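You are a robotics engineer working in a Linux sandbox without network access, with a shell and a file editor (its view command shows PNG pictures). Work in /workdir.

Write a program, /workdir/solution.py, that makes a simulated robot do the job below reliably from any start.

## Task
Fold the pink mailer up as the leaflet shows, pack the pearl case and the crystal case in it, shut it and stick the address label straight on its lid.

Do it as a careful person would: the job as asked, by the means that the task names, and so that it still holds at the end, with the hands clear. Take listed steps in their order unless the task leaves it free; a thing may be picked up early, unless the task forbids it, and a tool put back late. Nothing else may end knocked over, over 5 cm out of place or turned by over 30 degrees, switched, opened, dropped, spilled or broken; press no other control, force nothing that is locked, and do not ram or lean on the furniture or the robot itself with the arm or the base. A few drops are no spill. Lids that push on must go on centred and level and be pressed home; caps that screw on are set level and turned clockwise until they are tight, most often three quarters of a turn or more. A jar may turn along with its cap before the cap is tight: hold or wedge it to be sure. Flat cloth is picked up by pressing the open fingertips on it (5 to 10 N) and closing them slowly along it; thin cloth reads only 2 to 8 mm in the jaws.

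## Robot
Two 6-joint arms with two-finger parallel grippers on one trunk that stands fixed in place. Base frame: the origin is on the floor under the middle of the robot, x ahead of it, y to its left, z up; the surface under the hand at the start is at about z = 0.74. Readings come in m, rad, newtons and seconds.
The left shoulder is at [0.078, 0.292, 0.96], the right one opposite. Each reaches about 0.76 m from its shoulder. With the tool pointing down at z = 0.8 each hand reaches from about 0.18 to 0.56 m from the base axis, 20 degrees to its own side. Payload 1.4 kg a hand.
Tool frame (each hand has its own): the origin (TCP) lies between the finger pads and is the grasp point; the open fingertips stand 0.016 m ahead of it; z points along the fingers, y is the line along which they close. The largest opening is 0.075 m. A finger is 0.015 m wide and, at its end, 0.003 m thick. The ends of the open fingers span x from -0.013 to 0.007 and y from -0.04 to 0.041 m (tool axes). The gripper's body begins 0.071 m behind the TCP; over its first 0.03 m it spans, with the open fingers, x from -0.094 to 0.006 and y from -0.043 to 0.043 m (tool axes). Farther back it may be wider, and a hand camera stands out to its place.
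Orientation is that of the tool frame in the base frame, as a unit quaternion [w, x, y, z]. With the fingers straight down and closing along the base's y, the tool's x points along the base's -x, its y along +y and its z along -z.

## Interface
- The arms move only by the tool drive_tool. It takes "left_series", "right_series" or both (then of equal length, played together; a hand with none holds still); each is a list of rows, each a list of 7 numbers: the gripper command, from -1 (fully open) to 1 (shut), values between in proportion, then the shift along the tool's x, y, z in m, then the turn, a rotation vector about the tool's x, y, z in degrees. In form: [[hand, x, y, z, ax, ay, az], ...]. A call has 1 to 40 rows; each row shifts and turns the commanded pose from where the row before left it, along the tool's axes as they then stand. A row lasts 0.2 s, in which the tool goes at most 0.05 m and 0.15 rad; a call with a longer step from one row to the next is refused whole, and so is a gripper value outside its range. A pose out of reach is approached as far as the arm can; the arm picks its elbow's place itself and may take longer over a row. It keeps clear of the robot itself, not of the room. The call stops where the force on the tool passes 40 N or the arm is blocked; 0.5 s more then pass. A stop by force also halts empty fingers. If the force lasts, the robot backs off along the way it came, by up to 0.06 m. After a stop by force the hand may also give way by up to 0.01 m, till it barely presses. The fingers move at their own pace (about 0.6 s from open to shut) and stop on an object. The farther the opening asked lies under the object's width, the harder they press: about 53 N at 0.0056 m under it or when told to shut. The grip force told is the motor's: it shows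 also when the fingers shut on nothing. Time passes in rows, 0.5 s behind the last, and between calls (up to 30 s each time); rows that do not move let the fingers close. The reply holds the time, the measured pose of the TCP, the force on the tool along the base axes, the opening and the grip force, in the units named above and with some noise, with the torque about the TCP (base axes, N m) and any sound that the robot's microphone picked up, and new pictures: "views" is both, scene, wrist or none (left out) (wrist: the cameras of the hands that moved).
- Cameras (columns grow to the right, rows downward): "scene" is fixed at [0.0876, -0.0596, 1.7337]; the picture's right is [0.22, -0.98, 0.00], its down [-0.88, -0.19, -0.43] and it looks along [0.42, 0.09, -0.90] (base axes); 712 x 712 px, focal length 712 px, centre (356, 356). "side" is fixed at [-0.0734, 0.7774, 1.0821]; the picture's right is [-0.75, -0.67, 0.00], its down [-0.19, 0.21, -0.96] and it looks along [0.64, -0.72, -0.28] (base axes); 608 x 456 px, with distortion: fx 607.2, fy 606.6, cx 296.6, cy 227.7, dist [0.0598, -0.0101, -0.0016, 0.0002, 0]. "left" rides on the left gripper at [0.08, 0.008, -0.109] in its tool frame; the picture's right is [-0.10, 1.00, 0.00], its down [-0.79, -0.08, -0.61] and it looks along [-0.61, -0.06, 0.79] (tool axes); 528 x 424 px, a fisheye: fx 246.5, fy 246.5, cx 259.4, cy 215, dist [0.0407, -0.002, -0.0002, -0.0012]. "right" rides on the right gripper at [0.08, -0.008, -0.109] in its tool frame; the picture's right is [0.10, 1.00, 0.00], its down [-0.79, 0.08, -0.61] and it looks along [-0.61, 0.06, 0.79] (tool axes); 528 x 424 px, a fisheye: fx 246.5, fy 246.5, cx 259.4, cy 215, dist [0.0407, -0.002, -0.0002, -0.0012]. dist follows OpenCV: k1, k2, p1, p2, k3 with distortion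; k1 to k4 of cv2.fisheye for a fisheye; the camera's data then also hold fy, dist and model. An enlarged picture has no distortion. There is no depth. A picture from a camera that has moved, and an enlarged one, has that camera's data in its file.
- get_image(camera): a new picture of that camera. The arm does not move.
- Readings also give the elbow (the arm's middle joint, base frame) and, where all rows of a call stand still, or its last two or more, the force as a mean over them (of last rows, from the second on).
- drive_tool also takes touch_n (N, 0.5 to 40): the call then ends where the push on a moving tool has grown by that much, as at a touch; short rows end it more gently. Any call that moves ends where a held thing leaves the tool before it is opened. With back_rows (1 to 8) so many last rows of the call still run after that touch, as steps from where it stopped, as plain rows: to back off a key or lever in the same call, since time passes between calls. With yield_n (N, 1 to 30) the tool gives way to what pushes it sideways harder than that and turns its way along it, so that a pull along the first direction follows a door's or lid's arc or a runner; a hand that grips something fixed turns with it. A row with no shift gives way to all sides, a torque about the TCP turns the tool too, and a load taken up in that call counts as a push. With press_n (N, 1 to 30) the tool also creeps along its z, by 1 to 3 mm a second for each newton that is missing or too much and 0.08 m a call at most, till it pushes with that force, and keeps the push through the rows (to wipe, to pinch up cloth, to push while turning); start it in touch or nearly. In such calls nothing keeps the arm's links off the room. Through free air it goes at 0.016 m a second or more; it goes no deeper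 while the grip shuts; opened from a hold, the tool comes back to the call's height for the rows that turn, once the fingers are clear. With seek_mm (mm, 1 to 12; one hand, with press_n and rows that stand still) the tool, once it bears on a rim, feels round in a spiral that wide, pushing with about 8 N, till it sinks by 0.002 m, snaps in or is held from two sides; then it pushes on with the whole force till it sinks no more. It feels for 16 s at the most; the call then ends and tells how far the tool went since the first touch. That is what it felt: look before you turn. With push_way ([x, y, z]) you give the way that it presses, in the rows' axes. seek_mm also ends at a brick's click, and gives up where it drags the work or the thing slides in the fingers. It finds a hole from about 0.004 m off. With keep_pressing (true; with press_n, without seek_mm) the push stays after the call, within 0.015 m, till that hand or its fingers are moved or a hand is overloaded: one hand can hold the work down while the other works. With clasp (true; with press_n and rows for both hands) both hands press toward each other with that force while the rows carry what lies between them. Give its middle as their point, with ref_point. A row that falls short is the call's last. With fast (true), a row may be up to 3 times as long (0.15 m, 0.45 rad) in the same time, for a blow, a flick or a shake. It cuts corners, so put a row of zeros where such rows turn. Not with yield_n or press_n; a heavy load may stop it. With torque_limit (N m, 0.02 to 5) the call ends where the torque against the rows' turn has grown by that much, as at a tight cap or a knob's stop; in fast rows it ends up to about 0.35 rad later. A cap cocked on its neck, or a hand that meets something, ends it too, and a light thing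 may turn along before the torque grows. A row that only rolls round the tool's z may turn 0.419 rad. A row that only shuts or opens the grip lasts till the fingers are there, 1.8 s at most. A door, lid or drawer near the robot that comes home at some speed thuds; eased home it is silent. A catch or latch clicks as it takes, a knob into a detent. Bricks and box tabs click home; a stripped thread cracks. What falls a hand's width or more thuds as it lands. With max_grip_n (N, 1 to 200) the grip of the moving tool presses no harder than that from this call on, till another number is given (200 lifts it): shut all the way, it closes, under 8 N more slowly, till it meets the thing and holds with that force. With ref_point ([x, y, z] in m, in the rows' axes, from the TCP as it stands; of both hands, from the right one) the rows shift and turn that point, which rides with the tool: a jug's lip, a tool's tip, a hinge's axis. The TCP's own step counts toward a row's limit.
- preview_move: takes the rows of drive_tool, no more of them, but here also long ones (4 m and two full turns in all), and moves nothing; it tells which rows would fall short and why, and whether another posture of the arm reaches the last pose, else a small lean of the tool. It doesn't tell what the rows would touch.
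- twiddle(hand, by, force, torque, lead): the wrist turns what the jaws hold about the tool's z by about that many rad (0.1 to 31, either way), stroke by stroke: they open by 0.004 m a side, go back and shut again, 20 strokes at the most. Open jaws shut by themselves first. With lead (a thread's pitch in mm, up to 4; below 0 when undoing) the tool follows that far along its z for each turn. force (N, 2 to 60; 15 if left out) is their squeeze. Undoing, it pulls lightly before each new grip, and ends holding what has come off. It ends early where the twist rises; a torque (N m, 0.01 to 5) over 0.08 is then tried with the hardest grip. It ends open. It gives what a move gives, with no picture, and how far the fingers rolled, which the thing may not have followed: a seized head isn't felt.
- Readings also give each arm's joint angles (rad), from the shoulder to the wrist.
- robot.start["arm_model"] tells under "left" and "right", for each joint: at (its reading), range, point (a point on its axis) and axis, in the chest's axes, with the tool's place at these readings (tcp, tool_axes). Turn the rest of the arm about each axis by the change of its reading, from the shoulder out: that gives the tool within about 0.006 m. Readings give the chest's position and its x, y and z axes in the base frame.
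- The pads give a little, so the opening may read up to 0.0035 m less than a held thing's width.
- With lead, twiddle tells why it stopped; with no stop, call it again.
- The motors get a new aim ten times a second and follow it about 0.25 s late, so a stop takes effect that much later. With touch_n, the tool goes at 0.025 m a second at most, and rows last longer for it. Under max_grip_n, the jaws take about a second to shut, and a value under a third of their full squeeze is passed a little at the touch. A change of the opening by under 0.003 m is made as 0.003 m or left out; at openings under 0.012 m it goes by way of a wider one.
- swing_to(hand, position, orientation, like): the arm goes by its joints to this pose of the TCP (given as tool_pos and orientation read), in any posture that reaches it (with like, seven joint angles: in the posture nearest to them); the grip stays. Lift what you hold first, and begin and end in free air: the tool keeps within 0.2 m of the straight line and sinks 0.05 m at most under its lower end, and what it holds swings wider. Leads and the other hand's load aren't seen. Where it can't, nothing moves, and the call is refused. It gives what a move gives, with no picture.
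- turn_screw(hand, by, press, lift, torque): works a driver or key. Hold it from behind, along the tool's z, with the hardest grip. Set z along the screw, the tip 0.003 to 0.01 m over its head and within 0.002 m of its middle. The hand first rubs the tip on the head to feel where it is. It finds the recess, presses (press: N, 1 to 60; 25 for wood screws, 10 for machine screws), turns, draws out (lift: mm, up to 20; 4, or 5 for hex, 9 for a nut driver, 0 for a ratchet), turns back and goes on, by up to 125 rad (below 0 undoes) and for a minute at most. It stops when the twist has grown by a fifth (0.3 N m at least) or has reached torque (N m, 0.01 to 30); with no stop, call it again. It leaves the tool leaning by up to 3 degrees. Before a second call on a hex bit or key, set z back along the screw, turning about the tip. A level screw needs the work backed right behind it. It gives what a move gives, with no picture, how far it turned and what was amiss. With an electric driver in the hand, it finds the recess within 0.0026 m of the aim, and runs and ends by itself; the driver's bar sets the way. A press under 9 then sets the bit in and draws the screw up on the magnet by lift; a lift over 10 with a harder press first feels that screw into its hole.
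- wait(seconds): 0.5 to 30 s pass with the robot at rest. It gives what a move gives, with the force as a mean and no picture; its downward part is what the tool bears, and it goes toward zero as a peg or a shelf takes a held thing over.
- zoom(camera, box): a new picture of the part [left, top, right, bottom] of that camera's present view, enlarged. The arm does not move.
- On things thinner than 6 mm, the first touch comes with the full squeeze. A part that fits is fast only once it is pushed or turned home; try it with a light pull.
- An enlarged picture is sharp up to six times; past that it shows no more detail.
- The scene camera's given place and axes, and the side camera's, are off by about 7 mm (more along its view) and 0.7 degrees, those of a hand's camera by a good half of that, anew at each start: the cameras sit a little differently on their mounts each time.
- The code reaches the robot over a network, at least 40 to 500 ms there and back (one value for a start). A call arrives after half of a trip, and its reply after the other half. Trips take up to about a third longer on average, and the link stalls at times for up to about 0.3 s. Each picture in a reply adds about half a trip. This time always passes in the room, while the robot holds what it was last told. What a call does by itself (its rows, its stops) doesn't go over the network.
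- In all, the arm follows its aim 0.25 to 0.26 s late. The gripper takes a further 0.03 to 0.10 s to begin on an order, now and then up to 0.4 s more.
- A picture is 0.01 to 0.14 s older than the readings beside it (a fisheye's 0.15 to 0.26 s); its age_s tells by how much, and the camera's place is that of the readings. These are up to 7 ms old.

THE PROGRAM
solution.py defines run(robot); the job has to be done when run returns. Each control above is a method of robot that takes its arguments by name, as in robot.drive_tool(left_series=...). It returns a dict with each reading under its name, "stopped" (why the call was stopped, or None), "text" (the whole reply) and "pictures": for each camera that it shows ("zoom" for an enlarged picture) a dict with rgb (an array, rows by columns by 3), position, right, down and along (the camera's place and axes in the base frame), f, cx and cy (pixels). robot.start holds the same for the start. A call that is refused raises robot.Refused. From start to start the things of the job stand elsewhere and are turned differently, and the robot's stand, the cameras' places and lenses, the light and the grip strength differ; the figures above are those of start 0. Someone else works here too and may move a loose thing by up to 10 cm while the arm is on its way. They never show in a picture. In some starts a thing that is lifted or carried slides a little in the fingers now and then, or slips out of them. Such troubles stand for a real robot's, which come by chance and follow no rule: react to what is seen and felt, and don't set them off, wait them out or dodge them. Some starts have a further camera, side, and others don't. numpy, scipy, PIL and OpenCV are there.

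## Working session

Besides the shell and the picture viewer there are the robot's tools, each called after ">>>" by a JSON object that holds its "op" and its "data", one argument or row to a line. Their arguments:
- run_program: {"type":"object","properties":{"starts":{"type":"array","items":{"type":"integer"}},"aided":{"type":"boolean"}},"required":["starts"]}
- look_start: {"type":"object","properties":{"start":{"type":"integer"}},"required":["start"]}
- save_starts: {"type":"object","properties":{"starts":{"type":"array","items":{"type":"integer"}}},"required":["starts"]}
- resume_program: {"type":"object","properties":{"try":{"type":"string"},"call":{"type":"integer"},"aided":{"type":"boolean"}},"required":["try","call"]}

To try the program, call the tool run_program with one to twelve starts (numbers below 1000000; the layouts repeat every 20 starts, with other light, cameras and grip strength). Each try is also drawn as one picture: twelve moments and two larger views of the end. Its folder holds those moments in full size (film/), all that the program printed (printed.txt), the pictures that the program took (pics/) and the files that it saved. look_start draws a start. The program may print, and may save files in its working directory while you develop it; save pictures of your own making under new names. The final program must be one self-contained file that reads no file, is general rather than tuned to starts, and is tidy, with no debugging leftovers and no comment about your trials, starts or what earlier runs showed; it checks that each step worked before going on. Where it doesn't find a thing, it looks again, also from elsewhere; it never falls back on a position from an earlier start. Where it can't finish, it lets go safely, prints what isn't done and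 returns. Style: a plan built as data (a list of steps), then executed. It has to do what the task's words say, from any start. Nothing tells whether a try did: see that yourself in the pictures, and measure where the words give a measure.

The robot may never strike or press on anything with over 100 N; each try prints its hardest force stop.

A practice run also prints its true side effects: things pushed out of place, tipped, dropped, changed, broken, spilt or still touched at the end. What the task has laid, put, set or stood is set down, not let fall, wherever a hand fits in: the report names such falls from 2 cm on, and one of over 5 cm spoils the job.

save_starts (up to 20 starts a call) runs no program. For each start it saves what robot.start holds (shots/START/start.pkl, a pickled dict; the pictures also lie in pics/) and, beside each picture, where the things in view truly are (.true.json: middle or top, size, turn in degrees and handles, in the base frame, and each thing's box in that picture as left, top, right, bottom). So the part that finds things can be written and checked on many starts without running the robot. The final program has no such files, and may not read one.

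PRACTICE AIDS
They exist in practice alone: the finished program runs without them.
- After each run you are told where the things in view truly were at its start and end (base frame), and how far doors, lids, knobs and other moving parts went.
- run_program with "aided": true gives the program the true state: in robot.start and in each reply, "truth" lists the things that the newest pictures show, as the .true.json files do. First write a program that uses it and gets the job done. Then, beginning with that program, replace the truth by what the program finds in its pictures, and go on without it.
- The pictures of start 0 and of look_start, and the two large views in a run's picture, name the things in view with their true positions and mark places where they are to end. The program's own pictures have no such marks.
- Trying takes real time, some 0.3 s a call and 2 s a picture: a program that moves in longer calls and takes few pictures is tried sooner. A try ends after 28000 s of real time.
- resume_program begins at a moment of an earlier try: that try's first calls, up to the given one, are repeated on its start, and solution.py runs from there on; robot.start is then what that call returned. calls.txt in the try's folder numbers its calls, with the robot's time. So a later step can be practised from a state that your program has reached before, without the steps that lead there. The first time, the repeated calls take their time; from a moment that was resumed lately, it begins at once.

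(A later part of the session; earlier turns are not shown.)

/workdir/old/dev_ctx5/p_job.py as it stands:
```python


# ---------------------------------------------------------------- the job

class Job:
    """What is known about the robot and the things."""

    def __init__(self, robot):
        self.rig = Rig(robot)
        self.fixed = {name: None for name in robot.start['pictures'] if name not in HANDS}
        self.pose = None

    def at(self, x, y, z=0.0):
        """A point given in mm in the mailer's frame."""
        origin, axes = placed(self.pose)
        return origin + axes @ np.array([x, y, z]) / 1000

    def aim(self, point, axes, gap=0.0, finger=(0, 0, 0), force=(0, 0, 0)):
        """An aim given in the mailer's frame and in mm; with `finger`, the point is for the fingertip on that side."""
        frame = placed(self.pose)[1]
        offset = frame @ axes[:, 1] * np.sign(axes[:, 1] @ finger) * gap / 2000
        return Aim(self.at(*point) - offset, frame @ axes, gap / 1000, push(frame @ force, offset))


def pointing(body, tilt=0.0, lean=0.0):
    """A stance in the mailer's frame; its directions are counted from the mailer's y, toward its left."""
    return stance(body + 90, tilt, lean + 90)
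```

```bash
cd /workdir; cat dev/m_moves.py
```

```text
# ---------------------------------------------------------------- moves, as data in a thing's own frame

Move = namedtuple('Move', 'verb hand aims options')
NONE = np.zeros(3)


def aim(point, axes, gap=0.0, finger=NONE, force=NONE, rows=1):
    """An aim given in mm. With `finger`, the point is for the fingertip on that side; `force` is what it pushes with."""
    offset = axes[:, 1] * np.sign(axes[:, 1] @ finger) * gap / 2000
    return Aim(np.asarray(point) / 1000 - offset, axes, gap / 1000, push(force, offset), rows)


def pointing(body, tilt=0.0, lean=0.0):
    """A stance in the mailer's frame; its directions are counted from the mailer's y, toward its left."""
    return stance(body + 90, tilt, lean + 90)


def swing(hand, goal):
    """Through free air, round whatever is in the way."""
    return Move('swing', hand, [goal], {})


def go(hand, *aims, **options):
    """Straight from aim to aim."""
    return Move('go', hand, aims, options)


def leave(hand, *aims, **options):
    """Like go; then the hand is free and returns to its lookout."""
    return Move('leave', hand, aims, options)


def hold(seconds=7):
    """A crease takes its set while it is held."""
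    return Move('hold', None, (), {'seconds': seconds})


def look(**bent):
    """Find the mailer anew; the keywords tell which creases should have changed, and to what."""
    return Move('look', None, (), {'bent': {name.replace('_', ' '): angle for name, angle in bent.items()}})


def crease(name, along):
    """A point of a flat flap's crease, the way the flap runs from there, and its length."""
    _, start, way, outline = PANELS[name]
    out = np.array([*way, 0.0])
    point = np.array([*start, 1.6]) + np.abs(np.cross(out, UP)) * along
    return point, out, ((np.array(outline) - start) @ way).max()


def rest_angle(held):
    """Where a crease springs back to after it was held at this angle."""
    return 0.65 * (held - 12)


# ---------------------------------------------------------------- folding the tray

def flip(job, hand, name, along, body, most):
    """Lift a flat flap: one fingertip bears on the card inside the crease, the other on the flap's edge, and the hand rolls."""
    hinge, out, length = crease(name, along)
    inset, press, squeezed = 3, 12, 0.03

    def axes(angle):
        return turn(np.cross(out, UP), angle) @ pointing(body)

    def heel(beyond, height, force=NONE, rows=1):
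        return aim(hinge + out * (length + beyond) + (height - 1.6) * UP, axes(-4), length + inset, out, force, rows)

    def toe(angle, gap, force, height=0, rows=1):
        return aim(hinge - out * inset + height * UP, axes(angle), gap, -out, -force * UP, rows)

    def gap():
        return np.clip(job.rig.gap(hand) * 1000, length - 8, length + inset)

    yield swing(hand, heel(3, 60))
    yield go(hand, heel(3, 4), rest=2, settle=True)
    yield go(hand, heel(3, 0, -2 * UP), heel(-2, 0, -2 * UP - 2 * out, 7), rest=1)
    hinge = hinge + out * np.clip((job.fingertip(hand) - heel(0, 0).tip) @ out * 1000, -4, 4)
    yield go(hand, toe(-1.5, length + inset, press)._replace(push=push(-press * UP)), rest=1)
    yield go(hand, Aim(gap=squeezed), rest=4, max_grip_n=11)
    span = gap()
    yield go(hand, *[toe(a, span - inset * (1 - np.cos(np.radians(a))) - a / 30, press)._replace(gap=squeezed)
                     for a in np.linspace(2, most, most // 3)], rest=1)
    span = gap()
    yield go(hand, toe(most / 2, span, 0.6 * press)._replace(gap=squeezed), swing=0.08)
    yield leave(hand, toe(most / 2, span + 12, 0, 3, 3), toe(most / 2, span + 12, 0, 60), max_grip_n=200)


def sweep(job, hand, name, along, body, lean, last, pin_at, pin_axes, force):
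    """Get under a lifted flap and lay it over while the other hand pins the base."""
    hinge, out, length = crease(name, along)
    axes = turn(np.cross(out, UP), -lean) @ pointing(body)
    first, rest, helper = np.clip(job.angles[name], 6, 90), rest_angle(last), OTHER[hand]

    def way(angle):
        return out * np.cos(np.radians(angle)) + UP * np.sin(np.radians(angle))

    def at(angle, off=0, force=0, height=0, rows=1):
        edge, face = hinge - PIVOT * UP + length * way(angle), max(angle, 101 - lean)
        depth = min(12, edge[2] - 3) if angle < 90 else 12
        return aim(edge - depth * way(face) - (2.5 + off) * way(face + 90) + height * UP, axes, 0, NONE, force * way(face + 90), rows)

    def pin(height, force=0, rows=1):
        return aim((*pin_at, height), pin_axes, force=-force * UP, rows=rows)

    yield swing(hand, at(first, 9, 0, 50))
    yield swing(helper, pin(85))
    yield go(helper, pin(6), pin(1.6, rows=2), pin(1.6, 14), rest=1)
    yield go(hand, at(first, 9), rest=1)
    yield go(hand, at(first, 0, force, rows=3), *[at(a, 0, force) for a in (*np.arange(first + 5, last, 5), last)], rest=2)
    yield hold()
    yield go(hand, *[at(a, 2) for a in np.linspace(last, rest - 5, 7)], at(rest - 5, 8), at(rest - 5, 10, 0, 55), rest=1)
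    yield leave(helper, pin(1.6), pin(90))
    yield leave(hand)


def front_grip(job, hand, gap, height=0, force=0, rows=1):
    """An aim on the raised front wall, near this hand's end of it."""
    side, wall = SIDE[hand], np.clip(job.angles['front'], 80, 92)
    axes = turn(X, 90 - wall) @ pointing(side * 90, 32, -side * 90)
    return aim(on_panel('front', (side * 42, -76.6 - height, PIVOT), {'front': wall}), axes, gap, force=-force * UP, rows=rows)


def take_front(job, hand):
    yield swing(hand, front_grip(job, hand, 32, 55))
    yield go(hand, front_grip(job, hand, 32), rest=1)
    yield go(hand, front_grip(job, hand, 0), rest=2, max_grip_n=30)
    yield go(hand, front_grip(job, hand, 0, force=4))


def release_front(job, hand):
    yield leave(hand, Aim(push=FREE), Aim(gap=0.024, rows=3), front_grip(job, hand, 24, 70))


def round_corner(hand, corner, inward, angle, off=0, force=0, rise=0, rows=1):
    """An aim that leads a flap round its upright crease at `corner` with one finger, the other one behind its wall."""
    side, c, s = SIDE[hand], np.cos(np.radians(angle)), np.sin(np.radians(angle))
    normal = -side * s * X + c * inward
    point = corner + side * (30 * c + 6) * X + (30 * s - 4 * np.clip(3 * c, 0, 1)) * inward + rise * UP - (1 + off) * normal
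    gap = min(60, (point - corner) @ inward + 1.3 + np.interp(angle, [90, 135], [14, 0])) if angle > 60 else 45
    return aim(point, pointing(side * 90, 38, -side * 90), gap, inward, force * normal, rows)


def fold_front_ear(job, hand):
    def at(*how, **more):
        return round_corner(hand, np.array([SIDE[hand] * 89.4, -54, 23]), Y, *how, **more)

    yield swing(hand, at(0, 10, rise=55))
    yield from take_front(job, OTHER[hand])
    yield go(hand, at(0, 10), rest=1)
    yield go(hand, *[at(a, 0, np.interp(a, [0, 110, 135], [0.4, 1, 0])) for a in range(0, 136, 9)], rest=1)
    yield go(hand, at(150, rows=2), at(163, rows=2)._replace(gap=0.012), rest=2)
    yield hold()
    yield go(hand, *[at(a, 1, rows=2) for a in (150, 130, 110, 95)], at(92, 6), at(92, 6, rise=50), rest=1)
    yield from release_front(job, OTHER[hand])
    yield leave(hand)


def ear_grip(wall, lean, gap, force=0, height=0, out=0, rows=1):
    """An aim on the right back ear, by which the right hand turns the back wall; `out` swings the ear outward."""
    point = on_panel('right back ear', (110.4, 73, PIVOT), {'back': wall, 'right back ear': 90 - out})
    return aim(point + height * UP, turn(UP, out) @ pointing(0, lean, 180), gap, force=-force * UP, rows=rows)


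def turn_back(first, last):
    yield swing('right', ear_grip(first, -8, 26, height=50))
    yield go('right', ear_grip(first, -8, 26), rest=1, settle=True)
    yield go('right', ear_grip(first, -8, 0), rest=3, max_grip_n=200)
    yield go('right', *[ear_grip(a, a - first - 8, 0, 3) for a in np.linspace(first, last, 13)], rest=2)


def lift_back(job):
    """The first part of the back wall's way. The left hand keeps its hold, for the lid's weight might tip the blank."""
    first = job.angles['back']
    if 'left' not in job.busy:
        yield from take_front(job, 'left')
        yield look()
    yield from turn_back(first, 62)
    yield hold()
    yield go('right', *[ear_grip(a, a - first - 8, 0, 1) for a in np.linspace(62, 33, 5)], rest=1)
    yield leave('right', ear_grip(33, 25 - first, 20, rows=3), ear_grip(33, 25 - first, 20, height=60))


def roll_side(job, hand):
    """Raise a side wall, roll its inner wall over the ears and press the tabs home."""
    side = SIDE[hand]

    def under(outer, top, inner, along, off):
        angles = np.radians(np.cumsum([outer, top, inner]))
        ways = np.c_[np.cos(angles), np.sin(angles)]
        return (92, PIVOT) + np.array([54.6, 5.8, along]) @ ways + off * ways[2, ::-1] * (1, -1)

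    def rolling(point, tilt, gap):
        axes = turn(Y, side * tilt) @ pointing(0, np.interp(tilt, [45, 62], [32, 20]), 180)
        return aim((side * point[0], 0, point[1]), axes, gap, -side * X)

    def pressing(spin, lean, tilt, gap, x, y, z, force=0):
        return aim((side * x, y, z), turn(Y, side * tilt) @ pointing(side * spin, lean, 180), gap, side * X + Y, -force * UP)

    def roll(*stations, rest=1, **options):
        return go(hand, *[rolling(*s) for s in stations], step=0.007, swing=0.07, rest=rest, **options)

    def press(*stations, rest=1):
        return go(hand, *[pressing(*s) for s in stations], step=0.005, swing=0.06, rest=rest)

    yield swing(hand, rolling((212, 70), 45, 0))
    yield roll(((210, 7), 45, 0))
    yield roll(((196, 8), 45, 0), ((192, 22), 45, 0), ((185, 36), 45, 0), (under(22, 11, 31, 40, 2), 45, 20),
               (under(37, 17, 36, 38, 2), 45, 50), (under(55, 30, 40, 36, 1), 45, 50), ((76, 77), 45, 52))
    yield roll(((66, 62), 45, 44))
    yield roll(((64, 46), 36, 38), ((64, 38), 28, 34))
    yield roll(((70, 30), 14, 24))
    yield roll(((78, 28), 4, 15))
    yield roll(((85, 26), 0, 7), rest=3, max_grip_n=12)
    yield hold()
    yield press((0, 32, 0, 14, 92.8, 0, 26), (0, 32, 0, 14, 92.8, 0, 42))
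    yield press((20, 32, 3, 20, 95, 2, 46), (40, 30, 8, 30, 96, 8, 51))
    yield press((55, 28, 14, 40, 94.5, 13, 55), (68, 28, 18, 48, 93, 18, 57))
    yield press((75, 28, 18, 50, 92, 20, 58.5, 1), (78, 28, 18, 50, 88, 20, 59.5, 3))
    yield press((76, 26, 10, 52, 89, 20, 59, 6), rest=2)
    for spin, tilt in ((76, 2), (77, -4), (79, -7)):
        yield press((spin, 19, tilt, 60, 90, 22, 59, 7), rest=2)
    for force in (11, 15, 19):
        yield press((79, 19, -7, 60, 90, 22, 58, force), rest=2)
    yield press((79, 20, -4, 60, 88, 22, 58))
    yield leave(hand, pressing(76, 20, 0, 60, 86, 22, 90), step=0.005)


def lock_left(job):
    """Stand the back wall up and keep it there till the left side wall has caught its ear."""
    first = np.clip(job.angles['back'], 25, 85)
    lean = 91 - first - 8
    if 'left' not in job.busy:
        yield from take_front(job, 'left')
        yield look()
    yield from turn_back(first, 91)
    yield go('right', ear_grip(91, lean, 0, 6))
    yield from release_front(job, 'left')
    yield go('right', *[ear_grip(91, lean, 0, 6, out=a) for a in (9, 18, 27)], rest=1)
    yield look(back=91, right_back_ear=63)
    yield from roll_side(job, 'left')
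    yield go('right', *[ear_grip(91, lean, 0, 3, out=a) for a in (18, 9, 0, -8)], rest=1)
    last = ear_grip(91, lean, 16, out=-8, rows=3)
    yield leave('right', last, Aim(last.tip - 0.07 * last.axes[:, 2] + 0.03 * UP))


def on_ridge(height, force=0, rows=1):
    """An aim for the left hand on the locked left wall, where it pins the tray."""
    return aim((-89.3 - 0.7 * max(height - 62, 0), 0, height), turn(Y, -35) @ pointing(0), force=-force * UP, rows=rows)


def lock_right(job):
    def pin(height, force=0, rows=1):
        return aim((-91.5, 0, height), turn(Y, -28) @ pointing(-90, 8, 180), force=-force * UP, rows=rows)

    yield swing('left', pin(85))
    yield go('left', pin(61), pin(57.5, rows=2), pin(57.5, 7), rest=1)
    yield from roll_side(job, 'right')
    yield leave('left', pin(57.5), pin(140))


# ---------------------------------------------------------------- folding the lid and shutting it

def fold_wing(job, hand, tight=23):
    side, helper = SIDE[hand], OTHER[hand]
    axes = pointing(-side * 90, 38, side * 90)

    def lid(gap, back, rows=1):
        return aim(np.array([-side * 45, 53.4, 128]) - back * axes[:, 2], axes, gap, rows=rows)

    def at(*how, **more):
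        return round_corner(hand, np.array([side * 82.4, 53.4, 122]), -Y, *how, **more)

    yield swing(helper, lid(36, 105))
    yield go(helper, lid(36, 0), rest=1, settle=True)
    yield go(helper, lid(0, 0), rest=2, max_grip_n=30)
    yield swing(hand, at(0, 10, rise=50))
    yield go(hand, at(0, 10), rest=1)
    yield go(hand, *[at(a, 0, np.interp(a, [0, 110, 135], [0.3, 1.5, 0])) for a in range(0, 136, 9)], rest=1)
    yield go(hand, aim((side * 40, 54.2, 122), at(0).axes, tight, Y, rows=4), rest=2)
    yield hold()
    yield leave(hand, *[at(a, 1, rows=2) for a in (135, 120, 105, 92, 82)], at(78, 6), at(78, 6, rise=45))
    yield leave(helper, lid(30, 0, 3), lid(30, 105))


def pin_ridge():
    yield swing('left', on_ridge(100))
    yield go('left', on_ridge(62), rest=1, settle=True)
    yield go('left', on_ridge(57.5, rows=2), on_ridge(57.5, 18), rest=1)


def fold_tuck(job):
    """Pinch the tuck flap down to its crease and turn it while the lid leans back."""
    def at(lid, tuck, gap, along=9, aside=0, rows=1):
        point = on_panel('tuck', (25 + aside, 207.3 + along, PIVOT), {'back': 89.4, 'lid': lid, 'tuck': tuck})
        return aim(point, turn(X, lid + tuck) @ pointing(90, 20, -90), gap, rows=rows)

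    lid, tuck = job.angles['lid'], job.angles['tuck']
    yield from pin_ridge()
    yield swing('right', at(lid, tuck, 36, 20, 95))
    yield go('right', at(lid, tuck, 36, 20), at(lid, tuck, 36), rest=1, settle=True)
    yield go('right', at(lid, tuck, 0), rest=2, max_grip_n=40)
    yield go('right', *[at(*stage) for stage in np.linspace((lid, tuck, 0, 9), (-30, 106, 0, 5), 18)], rest=1)
    yield hold()
    yield leave('right', *[at(*stage) for stage in np.linspace((-30, 106, 0, 5), (-9, 58, 0, 5), 6)],
                at(-9, 58, 24, 5, rows=3), at(-9, 58, 24, 40, 20), at(-9, 58, 24, 45, 100))
    yield leave('left', on_ridge(57.5), on_ridge(120))


def shut(job):
    """Bring the lid down with the far fingertip while the near one curls the tuck flap in behind the front wall."""
    def on(panel, along, lid, tuck=0):
        return on_panel(panel, (25, PANELS[panel][1][1] + along, 0), {'back': 91, 'lid': lid, 'tuck': tuck})

    def spanning(lid, along, near, force=NONE, rows=1):
        far = on('lid', along, lid)
        span = far - near
        bearing = 110 * np.radians(0.5 * lid + 10) * (lid > 0) / along * turn(X, lid) @ -Y
        axes = turn(X, np.degrees(np.arctan2(span[2], span[1]))) @ pointing(90, 10, -90)
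        return aim((far + near) / 2 + UP, axes, min(np.linalg.norm(span), 75), rows=rows)._replace(
            push=push(bearing, span / 2000) + push(force, -span / 2000))

    def both(lid, tuck, along, out):
        return spanning(lid, along, on('tuck', out, lid, tuck), 87 * np.radians(max(tuck - 62, 0)) / out * turn(X, lid + tuck) @ -Y)

    def one(lid, along, lean=0, gap=75, rows=1):
        return spanning(lid, along, on('lid', along, lid) - gap * (turn(X, lean) @ Y), rows=rows)

    def slowly(*aims, step=0.004):
        return go('right', *aims, step=step, rest=2)

    begin, end = one(min(job.angles['lid'], 0) - 8, 85), one(90, 80)
    yield from pin_ridge()
    yield swing('right', begin._replace(tip=begin.tip + (0.11, 0, 0.035)))
    yield slowly(begin._replace(tip=begin.tip + 0.035 * UP), begin, step=0.03)
    yield slowly(*[one(a, np.interp(a, [-15, 45], [80, 72]), np.interp(a, [0, 45], [0, -18])) for a in range(-15, 46, 5)], step=0.01)
    yield slowly(one(45, 72, -18, 54, 3), both(45, 62, 70, 35), step=0.006)
    yield slowly(*[both(*stage) for stage in np.linspace((45, 62, 70, 35), (47, 120, 67, 33), 11)[1:]], step=0.006)
    yield slowly(both(60, 117, 67, 31))
    yield slowly(both(66, 115, 67, 30))
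    yield slowly(both(75, 112, 67, 28))
    yield slowly(one(76, 68, 25, 36), one(76, 68, 8, 36))
    yield slowly(one(77, 70, 5, 50), one(78, 76, 3, 72))
    yield slowly(one(85, 80), end)
    for force in (3, 6):
        yield slowly(end._replace(push=push(-force * UP, 0.0375 * Y)))
    yield leave('right', end._replace(push=FREE), Aim(end.tip + 0.07 * UP), step=0.01)
    yield leave('left', on_ridge(57.5), on_ridge(120))
```

```bash
cd /workdir; cat dev/n_cases.py dev/p_job.py
```

```text
# ---------------------------------------------------------------- the cases

CASES = {'pearl case': (0.070, 0.042, 0.016), 'crystal case': (0.056, 0.046, 0.016)}
Grip = namedtuple('Grip', 'hand body lean width')
PACKING_LEAN = 35
CARRY = 85      # height at which a case passes over the tray's walls, mm


def grips(name, leans, across_length=False):
    """Ways to hold a case by two sides, with the hand leaning along them."""
    length, width, _ = np.array(CASES[name]) * 1000
    bodies = {0: width, 180: width} | ({90: length, -90: length} if across_length and length < 60 else {})
    return [Grip(hand, body, lean, size) for lean in leans for hand in HANDS for body, size in bodies.items()]


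def on_case(grip, height, opened=None, force=0, rows=1):
    gap = 0 if opened is None else min(grip.width + opened, 75)
    return aim((0, 0, 5 + height), stance(grip.body, grip.lean, grip.body + 180), gap, force=-force * UP, rows=rows)


def take(grip, floor=0):
    yield swing(grip.hand, on_case(grip, floor + 70, 22))
    yield go(grip.hand, on_case(grip, floor + 18, 22), rest=1, settle=True)
    yield go(grip.hand, on_case(grip, floor, 22), rest=2)
    yield go(grip.hand, on_case(grip, floor), rest=3, max_grip_n=45)
    yield Move('held', grip.hand, (), {'width': grip.width / 1000})
    yield go(grip.hand, on_case(grip, floor + 30), step=0.015, carrying=True)


def put(grip, floor=0, height=30):
    yield Move('swing', grip.hand, [on_case(grip, height)], {'carrying': True})
    yield go(grip.hand, on_case(grip, floor + 8), step=0.015, rest=1, settle=True, carrying=True)
    yield go(grip.hand, on_case(grip, floor, rows=2), on_case(grip, floor, force=2), rest=2, carrying=True)
    yield Move('held', grip.hand, (), {'width': grip.width / 1000})
    yield leave(grip.hand, on_case(grip, floor), on_case(grip, floor, 9, rows=4), on_case(grip, floor + 20, 9), on_case(grip, 95, 9), step=0.02)


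# ---------------------------------------------------------------- carrying moves out

AMPLE = 0.014       # more room than this is no better, m
STATIONS = np.array([(x, y, yaw) for x in np.arange(0.27, 0.45, 0.01) for y in np.arange(-0.14, 0.15, 0.02)
                     for yaw in range(-126, -53, 6)])
SPOTS = np.array([(x, y, 0) for x in np.arange(0.25, 0.66, 0.025) for y in np.arange(-0.55, 0.56, 0.025)])
DETOURS = [(0, 0, 0), (0, 0, 0.05), (0, 0.08, 0.05), (0, 0, 0.11), (0, 0.1, 0.11), (0.06, 0.1, 0.05), (0, 0.18, 0.06)]


def rehearse(moves, before=()):
    """The fingertip poses that moves lead each hand through, thinned out: tips, axes and gaps."""
    last, kept = dict(before), {}
    for move in moves:
        for i, one in enumerate(move.aims, 1):
            one = last[move.hand] = completed(one, last.get(move.hand, one))
            poses = kept.setdefault(move.hand, [])
            least = 0.002 if i == len(move.aims) else 0.01
            if all(np.linalg.norm(one.tip - p.tip) + 0.1 * np.linalg.norm(one.axes - p.axes) + abs(one.gap - p.gap) > least for p in poses):
                poses.append(one)
    return {hand: [np.array(column) for column in list(zip(*poses))[:3]] for hand, poses in kept.items()}


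def moved(one, pose):
    """An aim of a thing's own frame in the base frame."""
    origin, axes = placed(pose)
    changes = {'tip': lambda v: origin + axes @ v, 'axes': lambda v: axes @ v, 'push': lambda v: np.r_[axes @ v[:3], axes @ v[3:]]}
    return one._replace(**{key: change(getattr(one, key)) for key, change in changes.items() if getattr(one, key) is not None})


class Job:
    """What is known about the things, and the means to move among them."""

    def __init__(self, robot):
        self.rig = Rig(robot)
        self.poses = {}
        self.angles = dict.fromkeys(list(PANELS)[1:], 0.0)
        self.packed = set()
        self.room = None
        self.busy = {}      # the hands that touch something, with their last aims in that thing's frame

    def fingertip(self, hand):
        """Where a hand is in the mailer's frame."""
        origin, axes = placed(self.poses['mailer'])
        return axes.T @ (self.rig.where(hand)[0] - origin)

    def blocks(self, but=None):
        """The cases that lie on the table."""
        return {name: Block(self.poses[name], size) for name, size in CASES.items() if name != but and name not in self.packed}

    def card(self):
        return cKDTree(in_room(self.poses['mailer'], card_points(self.angles)))

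    def lookout(self, hand):
        return Aim(np.array([0.35, np.clip(self.poses['mailer'][1], -0.1, 0.1) + SIGN[hand] * 0.25, 0.94]), DOWN, OPENING)

    def leeway(self, hand, tips, axes, gaps, blocks=(), card=None):
        """By how much (m) each of these poses of a hand is within reach and clear of everything."""
        arm = self.rig.arms[hand]
        postures = arm.read_at(tips, axes)
        balls = hull(tips, axes, gaps)
        clear = np.fmin(self.room.clearance(balls), from_blocks(BEAM[:1], hull(*arm.pose(postures), gaps))) - 0.005
        clear = np.minimum(clear, from_blocks(blocks, balls))
        if card:
            clear = np.minimum(clear, card.query(balls, distance_upper_bound=0.08)[0])
        ends = balls[..., FINGERTIPS, :]
        footing = np.where(ends[..., 2] < TABLE + 0.008, on_map(self.room.top, ends) - 0.006, 1.0)
        return np.min([(clear - BALLS).min(-1), footing.min(-1), 0.25 * (arm.margin(postures) - 0.03)], 0)

    def slack(self, aims, poses, blocks=(), card=None):
        """The least leeway of rehearsed aims, for each pose of the thing that they are meant for."""
        turns = placed(poses)[1][:, None]
        return np.min([self.leeway(hand, in_room(poses, tips), turns @ axes, gaps, blocks, card).min(1)
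                       for hand, (tips, axes, gaps) in aims.items()], 0)

    def perform(self, moves, thing='mailer'):
        for verb, hand, aims, options in moves:
            for one in aims if verb != 'swing' else ():
                self.busy[hand] = completed(one, self.busy.get(hand, one))
            arguments = [hand, [moved(one, self.poses[thing]) for one in aims]] if hand else []
            getattr(self, verb)(*arguments, **options)

    def swing(self, hand, goals, rest=0, carrying=False):
        """Take the freest of a few ways to the goal."""
        rig, goal, card = self.rig, goals[0], self.card()
        start, blocks = rig.aim[hand], self.blocks(self.carried if carrying else None).values()
        tips, axes = rig.arms[hand].arc(start[:2], goal[:2], 0.04)
        if np.isnan(tips).any():
            raise Trouble(f'a pose lies out of the {hand} arm\'s reach')
        bump = np.clip(2 * np.sin(np.linspace(0, np.pi, len(tips) + 1)[1:, None]), 0, 1)
        ways = [tips + bump * detour * [1, SIGN[hand], 1] for detour in DETOURS]
        gaps, other = np.full(len(tips), goal.gap), rig.aim[OTHER[hand]]

        def cost(way):
            room = np.minimum(self.leeway(hand, way, axes, gaps, blocks, card), apart(rig.arms, {hand: (way, axes, gaps), OTHER[hand]: other[:3]}))
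            return np.sum(np.clip(AMPLE - room, 0, None) ** 2) + 2e-4 * np.abs(way - tips).max()

        way = [Aim(tip, turned, goal.gap, FREE) for tip, turned in zip(min(ways, key=cost), axes)]
        rig.travel({hand: way[(len(way) - 1) % 2::2]}, rest=rest, carrying=carrying)

    def go(self, hand, aims, settle=False, **options):
        stop = self.rig.play({hand: aims}, **options)
        if stop:
            raise Trouble(f'the {hand} hand was stopped: {stop}')
        if settle:
            self.rig.settle(hand)

    def leave(self, hand, aims, **options):
        if aims:
            self.go(hand, aims, **options)
        del self.busy[hand]
        self.swing(hand, [self.lookout(hand)], rest=2)

    def hold(self, seconds):
        self.rig.note(self.rig.robot.wait(seconds=seconds))

    def held(self, hand, _, width):
        if abs(self.rig.gap(hand) + 0.002 - width) > 0.005:
            raise Trouble('the case is not in the fingers')

    def views(self, points):
        """What the free hands' cameras and the fixed ones show of these points."""
        free = [hand for hand in HANDS if hand not in self.busy]
        for hand in free:
            if np.linalg.norm(self.rig.aim[hand].tip - self.lookout(hand).tip) > 0.05:
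                self.swing(hand, [self.lookout(hand)], rest=2)
        return [view for view in [self.rig.see(hand) for hand in free] + [self.rig.see(name, points) for name in self.rig.fixed] if view]

    def look(self, bent=None):
        self.angles.update(bent or {})
        self.track(self.views(in_room(self.poses['mailer'], card_points(self.angles, True))), bent or {})

    # ------------------------------------------------------------ making room for a step

    def lying(self, poses, blocks=()):
        """By how much the mailer, folded as it is, would keep clear of things and on the table at these poses."""
        points = card_points(self.angles)
        points = in_room(poses, points[np.unique((points / 0.02).round(), axis=0, return_index=True)[1]])
        base = in_room(poses, card_points({}, True)[:4])
        clear = np.minimum(self.room.clearance(points), from_blocks(blocks, points))
        return np.minimum(clear.min(-1) - 0.008, on_map(self.room.top, base).min(-1) + 0.015)

    def rating(self, aims, poses, blocks=()):
        rating = self.lying(poses, blocks)
        fit = rating > min(-0.005, np.median(rating))
        if fit.any():
            rating[fit] = np.minimum(rating[fit], self.slack(aims, poses[fit], blocks))
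        return np.where(fit, np.minimum(rating, AMPLE), -1.0)

    def route(self, goal):
        """Poses that lead the mailer to the goal, bulging as far as it takes to pass things by."""
        start, middle = self.poses['mailer'], np.array([[0, 0.043, 0]])
        spin = wrap(goal[2] - start[2])
        ends = in_room(np.array([start, goal]), middle)[:, 0]
        t = np.linspace(0, 1, int(max(abs(spin) / 5, np.linalg.norm(ends[1] - ends[0]) / 0.012)) + 3)[:, None]
        turned = start * UP + t * spin * UP
        straight = turned + ends[0] + t * (ends[1] - ends[0]) - in_room(turned, middle)[:, 0]
        bulges = np.array([(x, y, 0) for x in np.arange(-0.08, 0.09, 0.02) for y in np.arange(-0.08, 0.09, 0.02)])
        routes = straight + np.sin(np.pi * t) * bulges[:, None]
        cost = (np.clip(0.01 - self.lying(routes), 0, None) ** 2).mean(1) + 2e-4 * np.linalg.norm(bulges, axis=1)
        return routes[cost.argmin()]

    def make_room(self, moves):
        """Shift the mailer, and any case that is in the way, till the moves can be made."""
        aims = rehearse(moves, self.busy)
        for _ in range(8):
            here, blocks = self.poses['mailer'], self.blocks()
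            if self.rating(aims, here[None], blocks.values())[0] >= 0:
                return
            poses = np.vstack([STATIONS, here])
            rating = self.rating(aims, poses, blocks.values())
            if not self.busy and rating.max() < 0.6 * AMPLE:
                rating = np.maximum(rating, self.rating(aims, poses) - 0.4 * AMPLE)
            far = np.abs(np.c_[poses[:, :2] - here[:2], poses[:, 1], wrap(poses[:, 2] + 90)]) @ [0.02, 0.02, 0.03, 0.0002]
            goal = poses[np.argmax(rating - far)]
            log('  room', here.round(3), '->', goal.round(3), f'rating {rating[np.argmax(rating - far)] * 1000:.0f}')
            if self.rating(aims, goal[None])[0] < 0:
                break
            route = self.route(goal)
            swept = np.vstack([in_room(route, card_points(self.angles)).reshape(-1, 3)] + [
                hull(in_room(goal, tips), placed(goal)[1] @ axes, gaps).reshape(-1, 3) for tips, axes, gaps in aims.values()])
            crowding = [name for name, block in blocks.items() if from_blocks([block], swept).min() < 0.012]
            if crowding and not self.busy:
                self.stow(crowding, swept)
            else:
                self.drag(route)
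            self.look()
        raise Trouble('there is no room to work on the mailer')

    def drag(self, route):
        """Slide the mailer along the route, as far as one hand can take it."""
        if self.busy:
            (hand, grip), = self.busy.items()
            self.go(hand, [moved(grip._replace(push=FREE), pose) for pose in route] + [moved(grip, route[-1])], step=0.008, rest=2)
            self.poses['mailer'] = route[-1]
            return
        options = [(hand, press) for press in self.presses() for hand in HANDS]
        room = np.array([self.slack({hand: [np.array([v]) for v in press[:3]]}, route) for hand, press in options])
        reach = np.cumprod(room > 0, 1)
        best = np.argmax(reach.sum(1) + 20 * np.minimum(np.where(reach, room, 1).min(1), AMPLE) - 0.004 * np.arange(len(options)))
        (hand, press), route = options[best], route[:reach[best].sum()]
        if len(route) < 2:
            raise Trouble('no hand can slide the mailer')
        log('  drag', hand, (press.tip * 1000).round(), press.axes[:, 0].round(2), len(route), 'of', reach.shape[1])
        track = [moved(press, pose) for pose in route]
        ways = np.diff([one.tip for one in track], axis=0)
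        ways /= np.hypot(np.linalg.norm(ways, axis=1), 0.0005 * np.diff(route[:, 2]))[:, None] + 1e-6

        def over(one, height, force=NONE, rows=1):
            return one._replace(tip=one.tip + height * UP, push=push(force), rows=rows)

        self.swing(hand, [over(track[0], 0.075)])
        self.go(hand, [over(track[0], 0.005), over(track[0], 0, rows=2), over(track[0], 0, -5 * UP)], rest=1)
        self.go(hand, [over(one, 0, 3.5 * way - 5 * UP) for one, way in zip(track, [ways[0], *ways])], step=0.008, swing=0.06, rest=2)
        self.poses['mailer'] = route[-1]
        self.go(hand, [over(track[-1], 0, -3 * UP), over(track[-1], 0), over(track[-1], 0.075)])
        self.swing(hand, [self.lookout(hand)], rest=2)

    def presses(self):
        """Ways for two open fingertips to bear on the mailer, the better ones first."""
        def press(point, body, lean, height=1.6):
            return aim((*point, height + 6 * np.sin(np.radians(lean))), pointing(body, lean, body + 180), 66)

        if self.angles['lid'] > 45:
            return [press((0, 0), 0, lean, 54.5) for lean in (15, 0)]
        if self.angles['back'] > 45:
            return [press((0, 4), 0, PACKING_LEAN)]
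        if max(self.angles.values()) > 45:
            return [press((0, y), 0, lean) for y in (0, 30) for lean in (10, 0, 20)]
        spots = [(0, 20), (0, 90), (0, 160), (-100, 0), (100, 0), (0, -50)]
        return [press(spot, body, lean) for spot in spots for lean in (0, 15) for body in (0, 90, -90, 180)]

    # ------------------------------------------------------------ moving the cases

    def ways_to_take(self, name, candidates):
        """Those of the grips by which the case can be taken, each with its leeway."""
        pose, blocks, card = self.poses[name][None], self.blocks(name).values(), self.card()
        rated = [(self.slack(rehearse(take(grip, 2)), pose, blocks, card)[0], grip) for grip in candidates]
        return [(min(room, AMPLE), grip) for room, grip in rated if room > 0]

    def carry(self, name, grip, goal, floor=0, height=30):
        self.carried = name
        self.perform(take(grip), name)
        self.poses[name] = goal
        self.perform(put(grip, floor, height), name)

    def stow(self, names, swept):
        """Set one of these cases down well away from the swept points, where it will be easy to pack."""
        away = cKDTree(swept[swept[:, 2] < TABLE + 0.06, :2]).query(SPOTS[:, :2])[0]
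        for name in names:
            blocks, places = self.blocks(name).values(), SPOTS + TABLE * UP
            free = np.min([on_map(self.room.top, places), self.room.clearance(places), from_blocks(blocks, places) - 0.02], 0)
            merit = np.minimum(away, 0.14) - 0.15 * np.linalg.norm(SPOTS[:, :2] - self.poses[name][:2], axis=1)
            spots = SPOTS[np.argsort(-np.where((free > 0.055) & (away > 0.055), merit, -1))[:30]]
            goals = (spots[:, None] + np.arange(0, 180, 20)[:, None] * UP).reshape(-1, 3)
            handy = np.max([self.slack(rehearse(take(grip)), goals, blocks) for grip in grips(name, [PACKING_LEAN])], 0)
            for _, grip in sorted(self.ways_to_take(name, grips(name, (20, 35, 5, 50), True)), key=lambda way: -way[0]):
                both = np.concatenate([goals, goals + 180 * UP])
                room = np.minimum(self.slack(rehearse(put(grip)), both, blocks), np.tile(handy, 2))
                if room.max() > 0.005:
                    goal = both[np.argmax(np.minimum(room, AMPLE) - 0.0003 * np.tile(np.arange(len(goals)) // 9, 2))]
                    log('  stow', name, self.poses[name].round(3), grip, goal.round(3))
                    return self.carry(name, grip, goal)
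        raise Trouble(f'the {names[0]} cannot be moved aside')


def pack(job, name, place):
    """Take a case and set it down on the tray's floor, `place` mm right of the middle."""
    def in_tray(grip):
        return np.r_[in_room(job.poses['mailer'], [(place / 1000, 0.004, 0)])[0, :2], job.poses['mailer'][2] + 90 - grip.body]

    for _ in range(4):
        job.make_room([go('left', *[aim((place, 4, z), pointing(0, PACKING_LEAN, 180), 55) for z in (7, CARRY)])])
        ways = [(min(room, job.slack(rehearse(put(grip, 1.6, CARRY)), in_tray(grip)[None])[0]), grip)
                for room, grip in job.ways_to_take(name, grips(name, [PACKING_LEAN]))]
        log('  pack', name, ways)
        if not ways or max(ways)[0] < 0:
            job.stow([name], job.card().data)
        else:
            grip = max(ways)[1]
            job.carry(name, grip, in_tray(grip), 1.6, CARRY)
            job.packed.add(name)
        job.look()
        if name in job.packed:
            return
    raise Trouble(f'the {name} is not in the mailer')


# ---------------------------------------------------------------- the plan

def bend(job, wanted, moves, *arguments):
    """Make the moves, again if need be, till the creases are seen at the wanted angles: {crease: (least, usual, most)}."""
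    for attempt in range(5):
        if all(least <= job.angles[name] <= most for name, (least, _, most) in wanted.items()):
            return
        if attempt < 4:
            job.make_room(moves(job, *arguments))
            job.perform(moves(job, *arguments))
            job.look({name: usual for name, (_, usual, _) in wanted.items()})
    raise Trouble('the card does not stay at the wanted angle')


def locked(hand):
    return {f'{hand} outer': (86, 90, 95), f'{hand} top': (80, 90, 100), f'{hand} inner': (80, 90, 100), 'back': (80, 89.4, 95)}


def measure(job):
    job.poses['mailer'] = calibrate(job.rig)


PLAN = [('measure the arms against the mailer', measure),
        ('look round', lambda job: job.survey()),
        *[(f'loosen the {h} inner wall', bend, {f'{h} inner': (13, 19, 180)}, flip, h, f'{h} inner', 0, 0, 50) for h in HANDS],
        *[step for h in HANDS for step in (
            (f'lift the {h} back ear', bend, {f'{h} back ear': (6.5, 10, 180)}, flip, h, f'{h} back ear', 72, 0, 33),
            (f'fold the {h} back ear', bend, {f'{h} back ear': (88, 98, 125)}, sweep, h, f'{h} back ear', 74, 0, 25, 163,
             (-SIDE[h] * 45, -20), pointing(0, 15, SIDE[h] * 90), 1.2))],
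        ('lift the front wall', bend, {'front': (6, 9, 180)}, flip, 'left', 'front', -60, -90, 32),
        ('raise the front wall', bend, {'front': (80, 87, 95)}, sweep, 'left', 'front', -60, -90, 12, 146, (50, 12), pointing(0, 20, -90), 2.5),
        *[(f'fold the {h} front ear', bend, {f'{h} front ear': (86, 98, 135)}, fold_front_ear, h) for h in HANDS[::-1]],
        ('lift the back wall', bend, {'back': (22, 32, 95)}, lift_back),
        ('lock the left side wall', bend, locked('left'), lock_left),
        ('lock the right side wall', bend, locked('right'), lock_right),
        ('pack the crystal case', pack, 'crystal case', 30),
        ('pack the pearl case', pack, 'pearl case', -30),
        *[(f'fold the {h} wing', bend, {f'{h} wing': (83, 91, 100)}, fold_wing, h) for h in HANDS[::-1]],
        ('fold the tuck flap', bend, {'tuck': (52, 62, 130)}, fold_tuck),
        ('shut the lid', bend, {'lid': (85, 90, 95)}, shut)]
```

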